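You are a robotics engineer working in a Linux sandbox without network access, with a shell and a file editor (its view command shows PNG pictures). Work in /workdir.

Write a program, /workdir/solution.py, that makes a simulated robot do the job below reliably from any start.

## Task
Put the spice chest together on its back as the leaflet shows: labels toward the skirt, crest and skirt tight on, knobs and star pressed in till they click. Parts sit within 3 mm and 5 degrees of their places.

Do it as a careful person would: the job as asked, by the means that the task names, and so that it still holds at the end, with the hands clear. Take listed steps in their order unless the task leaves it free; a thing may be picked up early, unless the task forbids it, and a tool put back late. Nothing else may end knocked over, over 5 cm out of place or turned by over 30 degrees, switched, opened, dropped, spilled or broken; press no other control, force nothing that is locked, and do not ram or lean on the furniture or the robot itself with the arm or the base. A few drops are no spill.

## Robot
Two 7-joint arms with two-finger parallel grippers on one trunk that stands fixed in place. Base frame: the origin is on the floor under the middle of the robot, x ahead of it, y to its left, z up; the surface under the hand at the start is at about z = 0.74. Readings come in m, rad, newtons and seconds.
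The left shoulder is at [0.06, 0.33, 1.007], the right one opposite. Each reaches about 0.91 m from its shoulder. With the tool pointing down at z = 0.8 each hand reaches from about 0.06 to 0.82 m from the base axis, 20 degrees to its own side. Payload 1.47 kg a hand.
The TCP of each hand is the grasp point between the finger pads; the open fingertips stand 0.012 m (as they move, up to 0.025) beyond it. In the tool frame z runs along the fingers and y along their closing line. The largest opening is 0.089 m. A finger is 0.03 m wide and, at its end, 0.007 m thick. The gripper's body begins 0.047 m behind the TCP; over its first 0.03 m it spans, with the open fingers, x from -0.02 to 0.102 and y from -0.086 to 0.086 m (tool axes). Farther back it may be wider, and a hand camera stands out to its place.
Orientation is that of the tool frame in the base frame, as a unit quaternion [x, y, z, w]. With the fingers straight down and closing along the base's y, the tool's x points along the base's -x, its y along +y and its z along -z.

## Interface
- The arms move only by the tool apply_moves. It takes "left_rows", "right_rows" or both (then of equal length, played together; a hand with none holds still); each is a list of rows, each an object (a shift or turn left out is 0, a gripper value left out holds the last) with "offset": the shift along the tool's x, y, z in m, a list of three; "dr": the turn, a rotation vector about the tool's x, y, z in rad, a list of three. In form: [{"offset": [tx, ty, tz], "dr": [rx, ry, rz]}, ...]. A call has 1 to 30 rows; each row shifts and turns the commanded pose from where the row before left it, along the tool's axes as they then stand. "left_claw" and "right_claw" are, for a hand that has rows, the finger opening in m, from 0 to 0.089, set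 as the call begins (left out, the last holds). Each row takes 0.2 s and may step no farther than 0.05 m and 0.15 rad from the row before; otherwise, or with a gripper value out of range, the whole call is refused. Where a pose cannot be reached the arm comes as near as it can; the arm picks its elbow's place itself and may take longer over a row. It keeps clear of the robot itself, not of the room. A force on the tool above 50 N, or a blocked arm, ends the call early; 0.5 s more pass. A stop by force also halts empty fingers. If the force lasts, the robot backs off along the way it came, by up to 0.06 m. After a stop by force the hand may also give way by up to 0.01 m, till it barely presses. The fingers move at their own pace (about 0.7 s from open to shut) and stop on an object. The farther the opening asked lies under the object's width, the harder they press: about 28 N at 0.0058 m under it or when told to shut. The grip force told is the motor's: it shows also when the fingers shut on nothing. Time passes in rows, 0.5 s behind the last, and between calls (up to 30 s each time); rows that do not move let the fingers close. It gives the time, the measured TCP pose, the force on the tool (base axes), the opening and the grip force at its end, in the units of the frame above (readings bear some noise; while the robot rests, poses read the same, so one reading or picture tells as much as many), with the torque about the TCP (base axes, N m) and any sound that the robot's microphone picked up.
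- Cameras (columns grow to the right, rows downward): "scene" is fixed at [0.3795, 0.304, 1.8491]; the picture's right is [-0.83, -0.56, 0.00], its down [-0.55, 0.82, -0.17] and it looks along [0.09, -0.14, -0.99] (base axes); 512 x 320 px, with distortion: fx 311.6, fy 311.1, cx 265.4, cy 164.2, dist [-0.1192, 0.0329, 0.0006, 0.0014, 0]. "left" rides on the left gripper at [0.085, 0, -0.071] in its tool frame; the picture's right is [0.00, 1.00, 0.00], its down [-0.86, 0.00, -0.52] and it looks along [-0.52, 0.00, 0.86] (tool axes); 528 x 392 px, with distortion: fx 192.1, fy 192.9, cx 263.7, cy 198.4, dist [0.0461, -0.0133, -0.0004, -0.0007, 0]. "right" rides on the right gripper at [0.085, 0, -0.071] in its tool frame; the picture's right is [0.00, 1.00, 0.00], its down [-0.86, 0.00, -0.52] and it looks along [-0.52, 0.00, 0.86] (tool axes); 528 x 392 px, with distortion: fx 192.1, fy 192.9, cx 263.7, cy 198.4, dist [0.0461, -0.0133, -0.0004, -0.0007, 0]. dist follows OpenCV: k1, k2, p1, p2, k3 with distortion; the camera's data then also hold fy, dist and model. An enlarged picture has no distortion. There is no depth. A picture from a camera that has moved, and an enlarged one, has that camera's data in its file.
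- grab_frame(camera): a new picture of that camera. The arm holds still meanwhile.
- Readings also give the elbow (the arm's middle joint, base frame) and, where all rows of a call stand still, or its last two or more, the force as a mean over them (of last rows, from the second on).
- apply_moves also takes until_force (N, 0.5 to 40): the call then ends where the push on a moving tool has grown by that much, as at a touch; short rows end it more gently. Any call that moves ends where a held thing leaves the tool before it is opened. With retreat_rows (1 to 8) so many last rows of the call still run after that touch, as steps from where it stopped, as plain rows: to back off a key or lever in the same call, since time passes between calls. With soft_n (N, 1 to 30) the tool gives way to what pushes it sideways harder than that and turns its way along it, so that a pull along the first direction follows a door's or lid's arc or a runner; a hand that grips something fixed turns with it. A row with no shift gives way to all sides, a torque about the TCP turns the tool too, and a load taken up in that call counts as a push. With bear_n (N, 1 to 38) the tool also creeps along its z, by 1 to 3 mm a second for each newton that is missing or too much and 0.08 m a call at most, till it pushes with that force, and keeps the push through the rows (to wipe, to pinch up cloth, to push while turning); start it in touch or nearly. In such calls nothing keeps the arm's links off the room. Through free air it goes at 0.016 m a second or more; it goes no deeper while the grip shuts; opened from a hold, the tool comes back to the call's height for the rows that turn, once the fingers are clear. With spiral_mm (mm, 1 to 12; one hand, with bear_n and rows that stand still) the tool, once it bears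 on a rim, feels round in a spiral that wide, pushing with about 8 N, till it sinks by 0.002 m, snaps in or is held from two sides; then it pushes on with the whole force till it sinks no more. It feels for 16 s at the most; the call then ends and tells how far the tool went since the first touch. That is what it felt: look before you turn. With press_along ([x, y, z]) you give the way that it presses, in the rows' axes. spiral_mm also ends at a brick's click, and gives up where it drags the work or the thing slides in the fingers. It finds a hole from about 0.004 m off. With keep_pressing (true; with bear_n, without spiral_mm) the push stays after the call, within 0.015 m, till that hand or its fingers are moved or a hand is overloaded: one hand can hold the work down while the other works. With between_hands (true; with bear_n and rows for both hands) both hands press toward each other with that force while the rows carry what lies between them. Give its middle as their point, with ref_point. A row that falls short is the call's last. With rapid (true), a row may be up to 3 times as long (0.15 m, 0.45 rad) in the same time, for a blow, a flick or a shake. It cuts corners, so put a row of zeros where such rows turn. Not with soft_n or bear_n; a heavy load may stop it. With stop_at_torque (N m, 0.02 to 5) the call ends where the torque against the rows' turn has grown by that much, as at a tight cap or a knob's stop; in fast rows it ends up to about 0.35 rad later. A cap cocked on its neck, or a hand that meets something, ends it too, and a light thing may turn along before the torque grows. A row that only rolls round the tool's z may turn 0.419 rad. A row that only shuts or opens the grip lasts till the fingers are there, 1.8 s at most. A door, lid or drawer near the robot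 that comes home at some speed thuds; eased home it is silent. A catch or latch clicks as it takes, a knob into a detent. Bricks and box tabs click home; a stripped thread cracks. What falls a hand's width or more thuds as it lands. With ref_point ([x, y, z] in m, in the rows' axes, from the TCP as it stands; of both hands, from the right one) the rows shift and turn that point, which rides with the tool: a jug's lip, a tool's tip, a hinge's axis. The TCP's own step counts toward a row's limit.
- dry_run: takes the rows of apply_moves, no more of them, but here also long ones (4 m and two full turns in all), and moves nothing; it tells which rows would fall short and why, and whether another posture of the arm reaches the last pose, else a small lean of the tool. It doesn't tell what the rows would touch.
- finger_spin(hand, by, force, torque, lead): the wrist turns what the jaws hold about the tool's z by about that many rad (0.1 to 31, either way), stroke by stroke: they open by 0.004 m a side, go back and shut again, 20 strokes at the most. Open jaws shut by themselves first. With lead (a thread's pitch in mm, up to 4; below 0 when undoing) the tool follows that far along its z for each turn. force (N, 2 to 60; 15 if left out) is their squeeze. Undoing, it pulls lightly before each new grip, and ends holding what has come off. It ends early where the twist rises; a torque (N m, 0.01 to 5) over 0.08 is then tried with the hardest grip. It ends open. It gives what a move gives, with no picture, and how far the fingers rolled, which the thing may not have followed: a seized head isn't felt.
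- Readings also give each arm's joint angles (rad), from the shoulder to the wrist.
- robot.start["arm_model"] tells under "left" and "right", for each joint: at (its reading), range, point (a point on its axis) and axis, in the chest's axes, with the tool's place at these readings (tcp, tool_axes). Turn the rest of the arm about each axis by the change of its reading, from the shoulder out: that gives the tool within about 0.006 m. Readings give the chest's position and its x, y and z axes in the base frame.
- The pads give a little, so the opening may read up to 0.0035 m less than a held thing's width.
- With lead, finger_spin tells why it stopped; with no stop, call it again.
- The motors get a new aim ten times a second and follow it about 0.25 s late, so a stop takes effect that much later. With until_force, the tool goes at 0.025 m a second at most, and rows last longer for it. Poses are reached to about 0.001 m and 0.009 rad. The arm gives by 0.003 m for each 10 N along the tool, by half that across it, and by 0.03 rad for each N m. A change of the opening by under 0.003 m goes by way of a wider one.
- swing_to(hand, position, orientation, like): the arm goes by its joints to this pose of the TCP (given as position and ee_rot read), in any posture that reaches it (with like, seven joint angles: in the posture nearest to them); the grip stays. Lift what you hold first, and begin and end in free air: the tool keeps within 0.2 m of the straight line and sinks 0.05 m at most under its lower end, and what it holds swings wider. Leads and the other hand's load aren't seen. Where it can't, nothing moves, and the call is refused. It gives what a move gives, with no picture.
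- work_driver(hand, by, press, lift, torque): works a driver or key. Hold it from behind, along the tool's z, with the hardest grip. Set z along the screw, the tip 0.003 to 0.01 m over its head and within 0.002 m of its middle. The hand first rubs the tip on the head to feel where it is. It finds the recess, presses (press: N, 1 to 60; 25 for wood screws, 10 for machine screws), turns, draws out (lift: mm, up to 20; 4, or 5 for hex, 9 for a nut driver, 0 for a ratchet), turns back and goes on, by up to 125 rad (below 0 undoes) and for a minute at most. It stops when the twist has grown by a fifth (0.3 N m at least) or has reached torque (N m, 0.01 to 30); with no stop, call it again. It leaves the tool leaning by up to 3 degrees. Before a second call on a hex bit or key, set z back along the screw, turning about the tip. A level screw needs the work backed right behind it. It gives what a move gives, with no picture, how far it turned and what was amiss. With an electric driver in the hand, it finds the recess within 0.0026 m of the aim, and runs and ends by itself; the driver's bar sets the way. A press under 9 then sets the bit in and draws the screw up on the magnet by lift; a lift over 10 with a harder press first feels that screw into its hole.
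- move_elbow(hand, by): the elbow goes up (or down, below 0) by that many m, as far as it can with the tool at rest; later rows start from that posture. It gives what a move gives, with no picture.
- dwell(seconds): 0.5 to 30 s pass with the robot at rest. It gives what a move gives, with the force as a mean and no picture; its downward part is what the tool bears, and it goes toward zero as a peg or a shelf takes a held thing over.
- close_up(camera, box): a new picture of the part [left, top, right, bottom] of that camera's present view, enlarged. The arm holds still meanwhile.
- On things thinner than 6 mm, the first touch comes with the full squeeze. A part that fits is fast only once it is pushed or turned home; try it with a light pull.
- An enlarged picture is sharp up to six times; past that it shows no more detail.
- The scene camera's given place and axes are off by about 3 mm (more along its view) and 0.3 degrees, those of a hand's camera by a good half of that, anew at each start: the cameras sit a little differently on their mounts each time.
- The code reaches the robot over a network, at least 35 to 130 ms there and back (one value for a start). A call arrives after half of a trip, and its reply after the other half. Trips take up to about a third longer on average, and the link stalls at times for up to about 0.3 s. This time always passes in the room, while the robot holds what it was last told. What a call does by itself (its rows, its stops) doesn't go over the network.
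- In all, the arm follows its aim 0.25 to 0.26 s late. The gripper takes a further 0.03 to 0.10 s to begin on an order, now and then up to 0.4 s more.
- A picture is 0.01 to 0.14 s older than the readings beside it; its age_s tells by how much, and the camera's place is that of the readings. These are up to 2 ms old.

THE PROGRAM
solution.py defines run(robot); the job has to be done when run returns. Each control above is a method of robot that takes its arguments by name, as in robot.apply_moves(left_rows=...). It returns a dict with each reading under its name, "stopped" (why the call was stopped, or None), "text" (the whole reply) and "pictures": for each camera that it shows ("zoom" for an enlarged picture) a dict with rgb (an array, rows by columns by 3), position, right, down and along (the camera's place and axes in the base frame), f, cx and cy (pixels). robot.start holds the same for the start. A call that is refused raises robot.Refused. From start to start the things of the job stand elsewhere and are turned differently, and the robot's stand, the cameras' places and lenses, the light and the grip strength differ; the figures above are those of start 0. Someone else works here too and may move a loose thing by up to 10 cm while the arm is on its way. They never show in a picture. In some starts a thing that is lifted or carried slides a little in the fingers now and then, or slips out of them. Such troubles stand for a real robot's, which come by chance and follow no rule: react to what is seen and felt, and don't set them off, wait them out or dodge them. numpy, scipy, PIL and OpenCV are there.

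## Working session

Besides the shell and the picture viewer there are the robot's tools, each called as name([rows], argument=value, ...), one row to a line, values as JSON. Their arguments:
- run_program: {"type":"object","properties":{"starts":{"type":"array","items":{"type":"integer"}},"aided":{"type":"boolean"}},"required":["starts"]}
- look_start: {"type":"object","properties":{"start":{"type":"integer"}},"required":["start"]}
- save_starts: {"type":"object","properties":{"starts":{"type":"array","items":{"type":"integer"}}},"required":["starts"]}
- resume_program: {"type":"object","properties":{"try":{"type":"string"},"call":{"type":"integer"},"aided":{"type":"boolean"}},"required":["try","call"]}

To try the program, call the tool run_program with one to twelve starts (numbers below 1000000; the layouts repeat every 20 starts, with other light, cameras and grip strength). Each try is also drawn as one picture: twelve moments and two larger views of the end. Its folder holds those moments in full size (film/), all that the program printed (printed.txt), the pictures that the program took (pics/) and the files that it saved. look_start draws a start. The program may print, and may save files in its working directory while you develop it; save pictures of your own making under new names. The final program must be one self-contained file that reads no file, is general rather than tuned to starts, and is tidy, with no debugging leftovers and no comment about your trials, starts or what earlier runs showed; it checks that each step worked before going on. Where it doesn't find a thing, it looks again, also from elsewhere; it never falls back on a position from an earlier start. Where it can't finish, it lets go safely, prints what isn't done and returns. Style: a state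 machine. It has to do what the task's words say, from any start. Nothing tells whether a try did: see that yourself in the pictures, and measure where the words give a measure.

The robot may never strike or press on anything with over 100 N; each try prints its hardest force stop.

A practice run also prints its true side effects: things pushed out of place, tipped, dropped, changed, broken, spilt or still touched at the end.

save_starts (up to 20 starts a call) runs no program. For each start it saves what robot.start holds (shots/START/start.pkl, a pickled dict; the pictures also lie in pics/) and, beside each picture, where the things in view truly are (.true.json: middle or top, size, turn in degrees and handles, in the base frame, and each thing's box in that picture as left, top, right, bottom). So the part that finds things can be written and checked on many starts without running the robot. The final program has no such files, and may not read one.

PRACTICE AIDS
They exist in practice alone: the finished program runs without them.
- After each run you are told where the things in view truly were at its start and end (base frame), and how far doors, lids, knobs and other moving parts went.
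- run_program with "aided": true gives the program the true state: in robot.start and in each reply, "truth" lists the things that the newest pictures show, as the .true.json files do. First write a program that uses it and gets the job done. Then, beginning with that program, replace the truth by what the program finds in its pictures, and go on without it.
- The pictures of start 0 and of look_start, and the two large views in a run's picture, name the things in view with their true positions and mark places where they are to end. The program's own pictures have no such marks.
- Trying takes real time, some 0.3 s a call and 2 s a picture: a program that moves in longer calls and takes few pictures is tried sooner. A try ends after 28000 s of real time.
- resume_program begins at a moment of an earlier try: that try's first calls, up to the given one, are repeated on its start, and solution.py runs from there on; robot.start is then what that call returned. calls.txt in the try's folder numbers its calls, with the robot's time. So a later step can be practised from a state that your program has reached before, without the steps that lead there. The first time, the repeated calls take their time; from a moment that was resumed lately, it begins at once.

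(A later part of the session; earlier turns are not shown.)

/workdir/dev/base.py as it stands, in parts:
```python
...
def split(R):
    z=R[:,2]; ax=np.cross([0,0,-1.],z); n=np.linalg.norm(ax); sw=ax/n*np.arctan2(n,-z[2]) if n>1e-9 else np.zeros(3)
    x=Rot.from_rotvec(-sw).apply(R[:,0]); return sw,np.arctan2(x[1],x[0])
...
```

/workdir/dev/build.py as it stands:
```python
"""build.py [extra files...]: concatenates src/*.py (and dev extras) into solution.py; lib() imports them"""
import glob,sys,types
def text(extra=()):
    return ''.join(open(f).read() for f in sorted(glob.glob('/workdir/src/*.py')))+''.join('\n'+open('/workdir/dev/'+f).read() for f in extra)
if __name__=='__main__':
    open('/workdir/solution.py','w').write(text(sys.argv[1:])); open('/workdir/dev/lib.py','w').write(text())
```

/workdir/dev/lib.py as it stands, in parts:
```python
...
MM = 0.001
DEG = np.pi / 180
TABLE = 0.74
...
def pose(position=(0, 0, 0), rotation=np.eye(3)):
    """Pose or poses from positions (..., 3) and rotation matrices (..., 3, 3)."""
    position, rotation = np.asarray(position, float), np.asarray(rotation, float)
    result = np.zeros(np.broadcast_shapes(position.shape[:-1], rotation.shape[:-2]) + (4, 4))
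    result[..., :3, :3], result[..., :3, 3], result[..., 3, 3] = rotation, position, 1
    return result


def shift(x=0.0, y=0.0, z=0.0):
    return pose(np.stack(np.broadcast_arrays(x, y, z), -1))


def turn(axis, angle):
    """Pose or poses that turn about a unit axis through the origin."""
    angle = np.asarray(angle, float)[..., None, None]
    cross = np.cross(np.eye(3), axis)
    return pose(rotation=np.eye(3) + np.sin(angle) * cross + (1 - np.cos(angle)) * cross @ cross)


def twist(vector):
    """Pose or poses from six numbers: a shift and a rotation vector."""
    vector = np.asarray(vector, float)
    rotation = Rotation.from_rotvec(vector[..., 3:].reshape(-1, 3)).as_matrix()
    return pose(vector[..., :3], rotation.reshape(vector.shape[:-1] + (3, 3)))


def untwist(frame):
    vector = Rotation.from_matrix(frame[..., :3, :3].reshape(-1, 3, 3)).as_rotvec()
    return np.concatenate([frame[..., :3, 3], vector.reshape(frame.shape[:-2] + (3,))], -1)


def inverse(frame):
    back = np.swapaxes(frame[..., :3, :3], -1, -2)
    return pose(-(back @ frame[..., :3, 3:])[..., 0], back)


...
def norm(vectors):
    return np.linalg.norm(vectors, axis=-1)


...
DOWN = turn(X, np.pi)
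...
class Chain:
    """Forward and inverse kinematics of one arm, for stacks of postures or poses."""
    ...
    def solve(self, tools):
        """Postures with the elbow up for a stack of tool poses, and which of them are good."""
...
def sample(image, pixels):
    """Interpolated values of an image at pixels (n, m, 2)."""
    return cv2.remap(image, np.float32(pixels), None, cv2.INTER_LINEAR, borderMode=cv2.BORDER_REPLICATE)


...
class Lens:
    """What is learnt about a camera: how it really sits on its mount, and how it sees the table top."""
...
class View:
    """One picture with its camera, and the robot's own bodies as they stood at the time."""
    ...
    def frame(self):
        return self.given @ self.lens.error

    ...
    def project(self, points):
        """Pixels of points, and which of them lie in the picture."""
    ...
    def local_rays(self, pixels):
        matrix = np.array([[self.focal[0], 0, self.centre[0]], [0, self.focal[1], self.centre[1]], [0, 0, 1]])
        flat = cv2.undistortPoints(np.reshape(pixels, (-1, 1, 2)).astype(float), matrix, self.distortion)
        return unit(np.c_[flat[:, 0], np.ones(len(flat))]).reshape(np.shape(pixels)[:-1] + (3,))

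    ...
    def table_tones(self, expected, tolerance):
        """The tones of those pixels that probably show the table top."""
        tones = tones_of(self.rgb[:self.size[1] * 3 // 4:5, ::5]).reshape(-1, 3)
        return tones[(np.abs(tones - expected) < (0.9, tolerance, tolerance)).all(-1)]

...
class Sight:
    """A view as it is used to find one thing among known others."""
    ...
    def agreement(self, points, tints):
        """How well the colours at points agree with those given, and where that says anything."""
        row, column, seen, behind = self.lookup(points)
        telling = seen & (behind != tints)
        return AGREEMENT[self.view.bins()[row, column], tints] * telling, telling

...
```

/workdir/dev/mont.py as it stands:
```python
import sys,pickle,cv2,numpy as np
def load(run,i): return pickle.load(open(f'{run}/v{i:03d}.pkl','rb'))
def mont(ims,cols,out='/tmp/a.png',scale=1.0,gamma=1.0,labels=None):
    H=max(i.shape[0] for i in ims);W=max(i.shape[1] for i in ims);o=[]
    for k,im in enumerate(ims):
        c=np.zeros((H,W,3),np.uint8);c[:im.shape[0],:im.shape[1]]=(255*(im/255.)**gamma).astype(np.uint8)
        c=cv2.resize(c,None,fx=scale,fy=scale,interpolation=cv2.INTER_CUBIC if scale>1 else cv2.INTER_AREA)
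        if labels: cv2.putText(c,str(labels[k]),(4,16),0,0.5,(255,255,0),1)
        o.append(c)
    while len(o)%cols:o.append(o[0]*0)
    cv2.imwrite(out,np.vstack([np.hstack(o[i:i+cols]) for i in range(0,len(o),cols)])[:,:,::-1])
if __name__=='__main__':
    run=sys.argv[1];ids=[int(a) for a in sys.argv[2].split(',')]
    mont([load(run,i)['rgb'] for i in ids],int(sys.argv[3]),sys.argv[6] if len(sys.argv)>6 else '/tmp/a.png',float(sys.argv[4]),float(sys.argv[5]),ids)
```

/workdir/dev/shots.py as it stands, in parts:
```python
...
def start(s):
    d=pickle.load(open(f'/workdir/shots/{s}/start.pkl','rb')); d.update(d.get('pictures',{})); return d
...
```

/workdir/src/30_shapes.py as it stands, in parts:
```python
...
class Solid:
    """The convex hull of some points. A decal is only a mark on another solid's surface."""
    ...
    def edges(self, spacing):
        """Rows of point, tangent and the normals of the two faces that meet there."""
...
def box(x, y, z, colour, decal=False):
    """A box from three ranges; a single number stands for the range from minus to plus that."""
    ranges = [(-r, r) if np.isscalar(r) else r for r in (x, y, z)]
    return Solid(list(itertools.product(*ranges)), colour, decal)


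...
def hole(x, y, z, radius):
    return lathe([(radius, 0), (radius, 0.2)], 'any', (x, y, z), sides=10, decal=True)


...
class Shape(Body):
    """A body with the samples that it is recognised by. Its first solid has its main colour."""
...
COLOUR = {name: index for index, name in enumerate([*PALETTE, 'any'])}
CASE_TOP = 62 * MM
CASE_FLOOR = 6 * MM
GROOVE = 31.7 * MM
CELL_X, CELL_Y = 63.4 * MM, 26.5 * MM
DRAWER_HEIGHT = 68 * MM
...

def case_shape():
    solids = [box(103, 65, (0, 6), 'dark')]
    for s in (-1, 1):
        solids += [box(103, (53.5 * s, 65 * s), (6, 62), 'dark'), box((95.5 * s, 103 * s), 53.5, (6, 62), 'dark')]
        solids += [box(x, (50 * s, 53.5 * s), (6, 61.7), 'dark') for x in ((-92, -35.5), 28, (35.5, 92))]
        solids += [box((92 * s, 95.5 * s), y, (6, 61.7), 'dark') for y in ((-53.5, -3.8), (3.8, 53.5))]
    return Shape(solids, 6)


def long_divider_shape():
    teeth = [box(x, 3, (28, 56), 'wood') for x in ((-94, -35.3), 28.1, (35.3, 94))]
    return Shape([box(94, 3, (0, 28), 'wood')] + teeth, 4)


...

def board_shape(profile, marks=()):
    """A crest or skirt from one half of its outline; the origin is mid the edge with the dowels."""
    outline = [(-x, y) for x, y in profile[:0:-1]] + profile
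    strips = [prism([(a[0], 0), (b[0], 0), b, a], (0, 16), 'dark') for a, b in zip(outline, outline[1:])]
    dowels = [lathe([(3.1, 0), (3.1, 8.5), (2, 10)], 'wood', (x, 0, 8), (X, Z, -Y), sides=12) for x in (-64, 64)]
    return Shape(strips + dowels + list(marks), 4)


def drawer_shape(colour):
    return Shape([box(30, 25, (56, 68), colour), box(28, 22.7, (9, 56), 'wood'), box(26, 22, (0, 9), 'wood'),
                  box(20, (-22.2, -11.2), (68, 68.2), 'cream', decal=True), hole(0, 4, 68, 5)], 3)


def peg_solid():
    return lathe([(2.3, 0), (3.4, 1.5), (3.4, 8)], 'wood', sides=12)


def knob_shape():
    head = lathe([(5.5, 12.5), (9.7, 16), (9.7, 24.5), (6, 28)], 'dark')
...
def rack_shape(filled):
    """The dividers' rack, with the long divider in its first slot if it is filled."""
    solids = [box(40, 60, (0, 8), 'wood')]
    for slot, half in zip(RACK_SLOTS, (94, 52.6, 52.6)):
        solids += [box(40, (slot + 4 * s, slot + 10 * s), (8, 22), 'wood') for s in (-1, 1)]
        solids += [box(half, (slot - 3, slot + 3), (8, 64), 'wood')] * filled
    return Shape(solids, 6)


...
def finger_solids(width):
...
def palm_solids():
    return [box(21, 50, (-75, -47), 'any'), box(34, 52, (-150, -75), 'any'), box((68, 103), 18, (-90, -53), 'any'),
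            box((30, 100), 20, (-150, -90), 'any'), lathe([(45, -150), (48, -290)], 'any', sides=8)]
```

View /tmp/a.png

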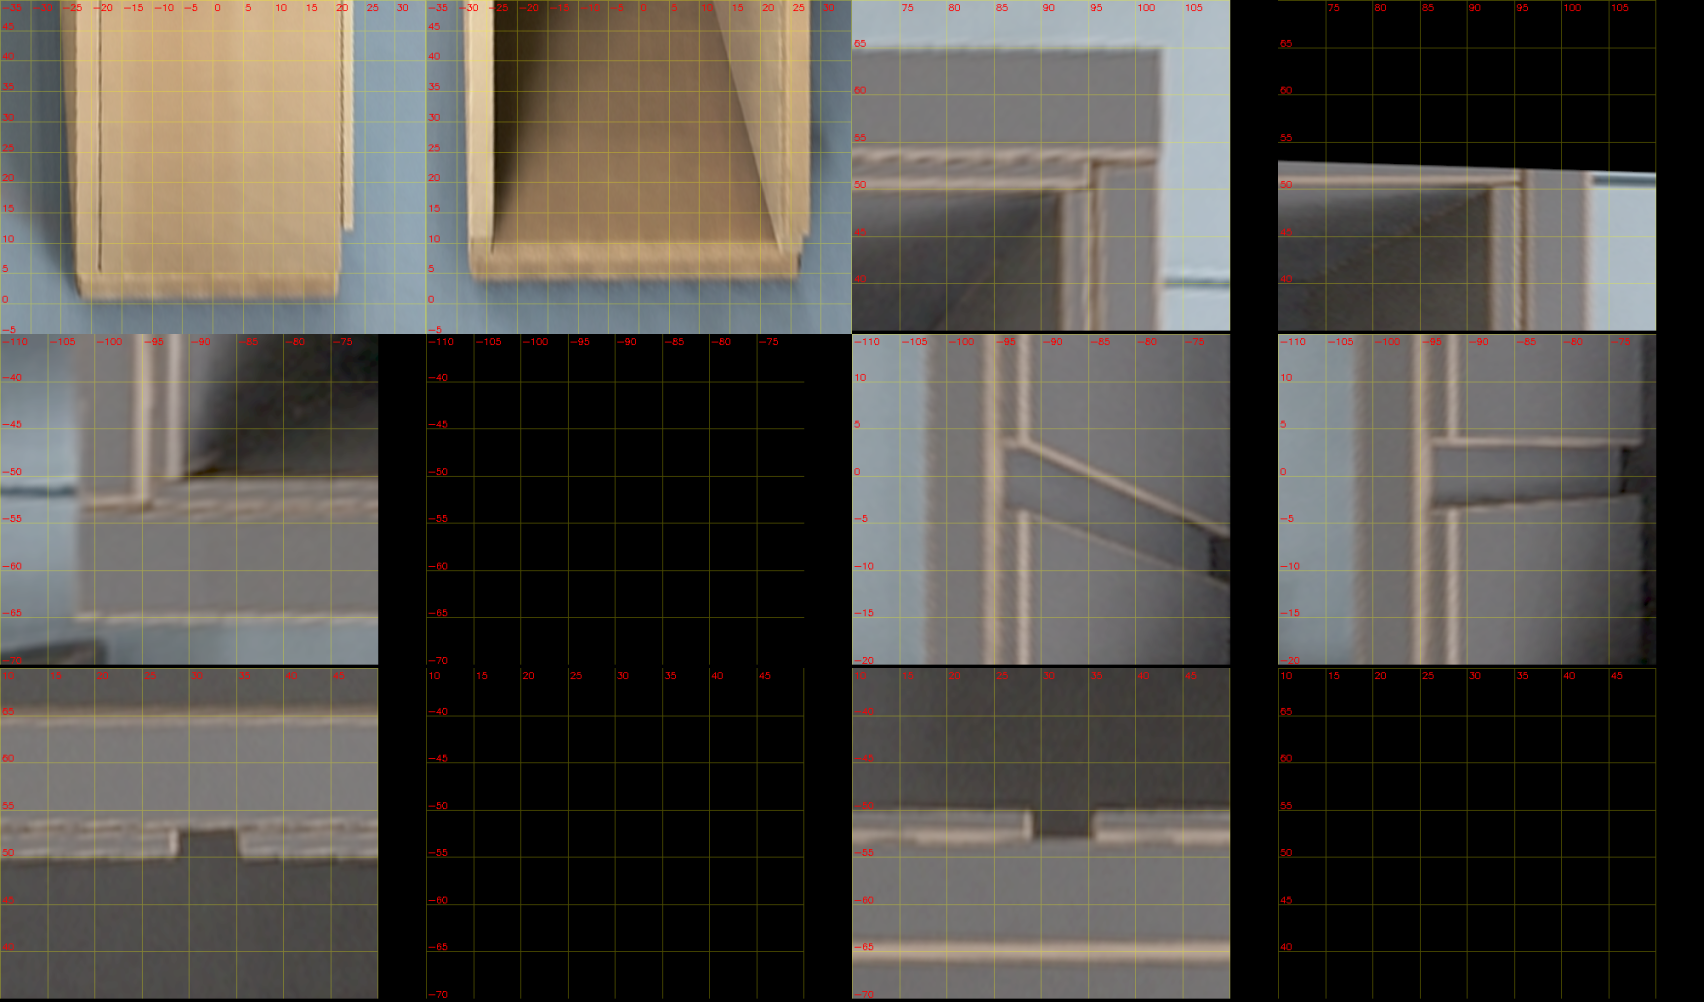

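```bash
cd /workdir/src; python - <<'EOF'
s=open('30_shapes.py').read()
a=s.index('def case_shape'); b=s.index('def long_divider_shape')
s=s[:a]+'''def case_shape():
    solids = [box(102.5, 65, (0, 6), 'dark')]
    for s in (-1, 1):
        solids += [box(102.5, (53 * s, 65 * s), (6, 62), 'dark'), box((94.8 * s, 102.5 * s), 53, (6, 62), 'dark')]
        solids += [box(x, (50 * s, 53 * s), (6, 61.7), 'dark') for x in ((-94.8, -35.1), 28.3, (35.1, 94.8))]
        solids += [box((91.8 * s, 94.8 * s), y, (6, 61.7), 'dark') for y in ((-50, -3.4), (3.4, 50))]
    return Shape(solids, 6)


'''+s[b:]
a=s.index('def drawer_shape'); b=s.index('def peg_solid')
s=s[:a]+'''def drawer_shape(colour):
    """A drawer on its back, with the label toward its -y."""
    tray = [(s * (27.9 - inset), y, z) for s in (-1, 1) for inset, z in ((2.2, 0), (0, 4.5), (0, 56))
            for y in (-22.7 + inset, 20.7 - inset)]
    rails = [box((24 * s, 27.9 * s), (20.7, 22.7), (12, 56), 'wood') for s in (-1, 1)]
    marks = [box(20, (-22.2, -11.2), (68, 68.2), 'cream', decal=True), hole(0, 4, 68, 5)]
    return Shape([box(30, 25, (56, 68), colour), Solid(tray, 'wood')] + rails + marks, 3)


'''+s[b:]
s=s.replace('''def board_shape(''','''CREST_OUTLINE = [(0, 55.5), (5, 55), (10, 53.7), (20, 49), (40, 35), (50, 29), (60, 25), (68, 24), (80, 26.3),
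                 (102.5, 31.2)]
SKIRT_OUTLINE = [(0, 32.7), (5, 31.3), (15, 24.5), (20, 22), (27, 21), (40, 22.3), (60, 26.5), (80, 32), (92, 34.3),
                 (102.5, 35)]


def board_shape(''')
s=s.replace("box(40, (slot + 4 * s, slot + 10 * s), (8, 22), 'wood')","box(40, (slot + 3.5 * s, slot + 11 * s), (8, 22), 'wood')").replace("box(40, 60, (0, 8), 'wood')","box(40, 58, (0, 8), 'wood')")
s=s.replace("CASE_FLOOR = 6 * MM\n","CASE_FLOOR = 6 * MM\nCASE_SIDE, CASE_INSIDE = 65 * MM, 50 * MM\n")
s+='''

class Hand(Body):
    """The gripper with its camera at one opening, and points on it for checking clearances."""

    known = {}

    def __init__(self, width):
        fingers, palm = finger_solids(width), palm_solids()
        super().__init__(fingers + palm)
        self.finger_points = self.wire(fingers, 6 * MM)
        self.palm_points = self.wire(palm, 18 * MM)

    @staticmethod
    def wire(solids, spacing):
        return np.concatenate([np.r_[solid.edges(spacing)[:, 0], solid.hull.points] for solid in solids])

    @classmethod
    def at(cls, width):
        key = round(width / MM)
        if key not in cls.known:
            cls.known[key] = cls(key * MM)
        return cls.known[key]
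'''
open('30_shapes.py','w').write(s)
EOF
cat > 45_calibration.py <<'EOF'


def learn_table_colour(lens, views):
    for tolerance in (0.15, 0.08, 0.05):
        tones = np.concatenate([view.table_tones(lens.table, tolerance) for view in views])
        if len(tones) > 1000:
            lens.table = np.median(tones, 0)


def table_matches(views):
    """Marks on the table top found in two views each: rows of the two views' numbers and the two pixels."""
    half, search = 13, 15
    middle = np.mean([view.frame[:2, 3] for view in views], 0)
    steps = np.arange(-380, 380) * MM
    plane = np.stack(np.broadcast_arrays(middle[0] + steps, middle[1] + steps[:, None], TABLE), -1)
    photos, masks = [], []
    for view in views:
        pixels = view.project(plane)[0]
        light = sample(view.tones()[..., 0], pixels)
        photos.append(cv2.GaussianBlur(light, (0, 0), 1.0) - cv2.GaussianBlur(light, (0, 0), 4.0))
        steep = norm(plane[..., :2] - view.frame[:2, 3]) < 1.3 * (view.frame[2, 3] - TABLE)
        bare = np.uint8((Sight(view, []).agreement(plane, COLOUR['table'])[0] > 0) & steep)
        bare = cv2.morphologyEx(bare, cv2.MORPH_CLOSE, np.ones((9, 9), np.uint8))
        bare[:half + search], bare[-half - search:], bare[:, :half + search], bare[:, -half - search:] = 0, 0, 0, 0
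        masks.append(cv2.erode(bare, np.ones((2 * half + 7,) * 2, np.uint8)))
    matches = []
    for a, b in itertools.permutations(range(len(views)), 2):
        marks = cv2.goodFeaturesToTrack(photos[a], 40, 0.03, 14, mask=masks[a] & masks[b], blockSize=9)
        for u, v in [] if marks is None else marks[:, 0].astype(int):
            reach = half + search
            likeness = cv2.matchTemplate(photos[b][v - reach:v + reach + 1, u - reach:u + reach + 1],
                                         photos[a][v - half:v + half + 1, u - half:u + half + 1], cv2.TM_CCOEFF_NORMED)
            row, column = np.unravel_index(likeness.argmax(), likeness.shape)
            if likeness.max() < 0.7 or not (0 < row < 2 * search and 0 < column < 2 * search):
                continue
            lines = likeness[row, column - 1:column + 2], likeness[row - 1:row + 2, column]
            fine = [(low - high) / (2 * (low - 2 * top + high) - 1e-9) for low, top, high in lines]
            moved = plane[v, u] + np.r_[np.array([column, row]) - search + fine, 0] * MM
            matches.append([a, b, *views[a].project(plane[v, u])[0], *views[b].project(moved)[0]])
    return np.reshape(matches, (-1, 6))


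def calibrate(lens, views):
    """Finds how a hand camera sits on its mount, so that its views agree about the table top. Tells if they do."""
    learn_table_colour(lens, views)
    matches = table_matches(views)
    if len(matches) < 30:
        return False
    given = np.array([view.given for view in views])[matches[:, :2].astype(int)]
    rays = np.array([[views[int(a)].local_rays(pixels[:2]), views[int(b)].local_rays(pixels[2:])]
                     for a, b, *pixels in matches])

    def disagreement(error):
        frames = given @ twist(error * MM)
        way = np.einsum('...ij,...j->...i', frames[..., :3, :3], rays)
        spots = frames[..., :2, 3] + way[..., :2] * (TABLE - frames[..., 2, 3:]) / way[..., 2:]
        return np.r_[(spots[:, 0] - spots[:, 1]).ravel() / MM, 0.05 * error]

    error = np.zeros(6)
    for scale in (2.0, 0.35):
        result = least_squares(disagreement, error, loss='cauchy', f_scale=scale)
        error = result.x
    lens.error = twist(error * MM)
    for view in views:
        view.cache.clear()
    return np.median(np.abs(result.fun)) < 0.5
EOF
cat > 50_arm.py <<'EOF'


# ---------------------------------------------------------------------------------------------
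# The robot
# ---------------------------------------------------------------------------------------------

class Setback(Exception):
    """A step didn't go as it should; the state machine takes stock and tries again."""


class Arm:
    """One arm: its latest readings and its plain moves."""

    WIDEST = 0.089
    ROW_TIME = 0.2

    def __init__(self, rig, side, start):
        self.rig, self.side = rig, side
        self.chain = Chain(start, side)
        self.lens = Lens()
        self.mounts = []
        self.held = None
        self.hold = np.eye(4)
        self.read(start)

    def read(self, reply):
        side = self.side
        self.tool = pose(reply[side + '_position'], Rotation.from_quat(reply[side + '_ee_rot']).as_matrix())
        self.joints = np.array(reply[side + '_joint angles'])
        self.width = reply[side + '_grip_width']
        self.force = np.array(reply[side + '_ft_force'])
        self.torque = np.array(reply[side + '_torque'])

    def rows(self, target, speed, turning=0.6):
        step = untwist(inverse(self.tool) @ target)
        count = max(1, int(np.ceil(max(norm(step[:3]) / speed, norm(step[3:]) / turning) / self.ROW_TIME)))
        turned = Rotation.from_rotvec(np.outer(np.arange(count) / count, step[3:]))
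        return [{'offset': offset.tolist(), 'dr': (step[3:] / count).tolist()}
                for offset in turned.inv().apply(step[:3] / count)]

    def play(self, rows, claw=None, **options):
        if claw is not None:
            options[self.side + '_claw'] = float(np.clip(claw, 0, self.WIDEST))
        for first in range(0, len(rows), 30):
            reply = self.rig.call('apply_moves', **{self.side + '_rows': rows[first:first + 30]}, **options)
            if reply['stopped']:
                break
        return reply

    def glide(self, target, speed=0.15, claw=None):
        """Goes straight through free air."""
        reply = self.play(self.rows(target, speed), claw)
        if reply['stopped']:
            raise Setback(f'the {self.side} arm was stopped: {reply["stopped"]}')

    def feel(self, target, force, speed=0.025):
        """Goes straight and slowly till it meets that force. Tells whether it was stopped."""
        return bool(self.play(self.rows(target, speed), until_force=force)['stopped'])

    def grip(self, width):
        self.play([{'offset': [0, 0, 0]}], claw=width)

    def swing(self, target, joints):
        """Goes by the joints. Tells whether the robot took the order."""
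        orientation = Rotation.from_matrix(target[:3, :3]).as_quat()
        try:
            reply = self.rig.call('swing_to', hand=self.side, position=target[:3, 3].tolist(),
                                  orientation=orientation.tolist(), like=joints.tolist())
        except self.rig.robot.Refused:
            return False
        if reply['stopped']:
            raise Setback(f'the {self.side} arm was stopped: {reply["stopped"]}')
        return True

    def view(self, picture):
        """A view from a picture of this hand's camera, whose place tells the tool's pose more finely."""
        view = View(picture, self.lens, [])
        if len(self.mounts) < 30:
            self.mounts.append(inverse(self.tool) @ view.given)
        mount = self.mounts[0] @ twist(untwist(inverse(self.mounts[0]) @ np.array(self.mounts)).mean(0))
        self.tool = view.given @ inverse(mount)
        view.robot_bodies = [(Hand.at(arm.width), arm.tool) for arm in self.rig.arms]
        self.mount = mount
        return view

    def look(self, points=None):
        """A new view; enlarged round the points, if that is worth while."""
        if points is not None:
            whole = View(self.rig.start['pictures'][self.side], self.lens, [])
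            whole.given = self.tool @ self.mount
            pixels, inside = whole.project(points)
            if inside.any():
                pixels = np.clip(pixels, 0, whole.size)
                half = max(np.max((np.ptp(pixels, axis=0) / 2 + 8) / whole.size), 0.13) * whole.size
                if half[0] < 0.42 * whole.size[0]:
                    middle = np.clip((pixels.min(0) + pixels.max(0)) / 2, half, whole.size - half)
                    corners = np.r_[middle - half, middle + half].round().astype(int).tolist()
                    return self.view(self.rig.robot.close_up(camera=self.side, box=corners)['pictures']['zoom'])
        return self.view(self.rig.robot.grab_frame(camera=self.side)['pictures'][self.side])


class Rig:
    """The robot with its two arms."""

    def __init__(self, robot):
        self.robot, self.start = robot, robot.start
        self.arms = self.left, self.right = [Arm(self, side, robot.start) for side in ('left', 'right')]

    def call(self, control, **arguments):
        reply = getattr(self.robot, control)(**arguments)
        for arm in self.arms:
            arm.read(reply)
        return reply

    def other(self, arm):
        return self.right if arm is self.left else self.left
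EOF
cd ../dev; python build.py; cat > dbg.py <<'EOF'
# ---- development instrumentation (not part of the final program)
import pickle as _pk, time as _tm
_LOG=open('log.txt','w'); _T0=_tm.time(); _N=[0,0.0,0]
def log(*a): print(f'[{_N[1]:6.1f} c{_N[2]}]',*[np.round(x,2) if isinstance(x,(np.ndarray,float)) else x for x in a],file=_LOG,flush=True)
_call=Rig.call
def _logged(self,control,**k):
    r=_call(self,control,**k); _N[1]=r['time']; _N[2]+=1
    extra=[l for l in r['text'].split('\n') if l.strip() and not l.startswith(('time','left_','right_','chest','left joints','right joints'))]
    if r['stopped'] or extra:
        h='left' if 'left_rows' in k or k.get('hand')=='left' else 'right'
        log('   reply',control,r['stopped'],[e[:150] for e in extra if not r['stopped'] or r['stopped'] not in e],'F',r[h+'_ft_force'],'T',r[h+'_torque'],'w',r[h+'_grip_width'])
    return r
Rig.call=_logged
_view=Arm.view
def _saved(self,picture):
    v=_view(self,picture); _N[0]+=1; _N[2]+=1; v.id=_N[0]
    d=dict(picture); d['rgb']=cv2.imencode('.png',picture['rgb'])[1]; d['cam']=self.side; d['lens']=(self.lens.error,self.lens.table)
    d['state']={a.side+k:x for a in self.rig.arms for k,x in (('_grip_width',a.width),('_position',a.tool[:3,3]),('_ee_rot',Rotation.from_matrix(a.tool[:3,:3]).as_quat()))}
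    _pk.dump(d,open(f'v{_N[0]:03d}.pkl','wb')); return v
Arm.view=_saved
EOF
python - <<'EOF'
s=open('/workdir/dev/mont.py').read()
s=s.replace("def load(run,i): return pickle.load(open(f'{run}/v{i:03d}.pkl','rb'))","""def load(run,i):
    d=pickle.load(open(f'{run}/v{i:03d}.pkl','rb'))
    if d['rgb'].ndim<3: d['rgb']=cv2.imdecode(d['rgb'],1)
    return d""")
open('/workdir/dev/mont.py','w').write(s)
EOF
cat > e4.py <<'EOF'
def camera_over(x,y,z,yaw): return shift(x,y,z)@turn(Z,yaw*DEG)@DOWN@shift(-0.085,0,0.07)
SURVEY={'left':[(.36,.46,1.10,-135),(.55,.22,1.06,-90),(.66,.42,1.04,0),(.54,.50,1.08,80),(.42,.20,1.06,125)],
        'right':[(.36,-.22,1.08,165),(.60,.04,1.06,90),(.70,-.14,1.04,0),(.58,-.38,1.06,-80),(.46,-.10,1.06,-125)]}
def run(robot):
    rig=Rig(robot)
    def go(arm,T):
        q,ok=arm.chain.solve(T[None]); log(arm.side,ok,q[0],arm.swing(T,q[0]))
    for arm in rig.arms:
        V=[]
        for p in SURVEY[arm.side]:
            go(arm,camera_over(*p)); V.append(arm.look())
        t=_tm.time(); ok=calibrate(arm.lens,V); log(ok,untwist(arm.lens.error)*1000,arm.lens.table,_tm.time()-t)
        s=1 if arm.side=='left' else -1
        go(arm,shift(.30,.50*s,1.10)@turn(Z,40*DEG*s)@DOWN)
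EOF
python build.py dbg.py e4.py
```

```text
(no output)
```

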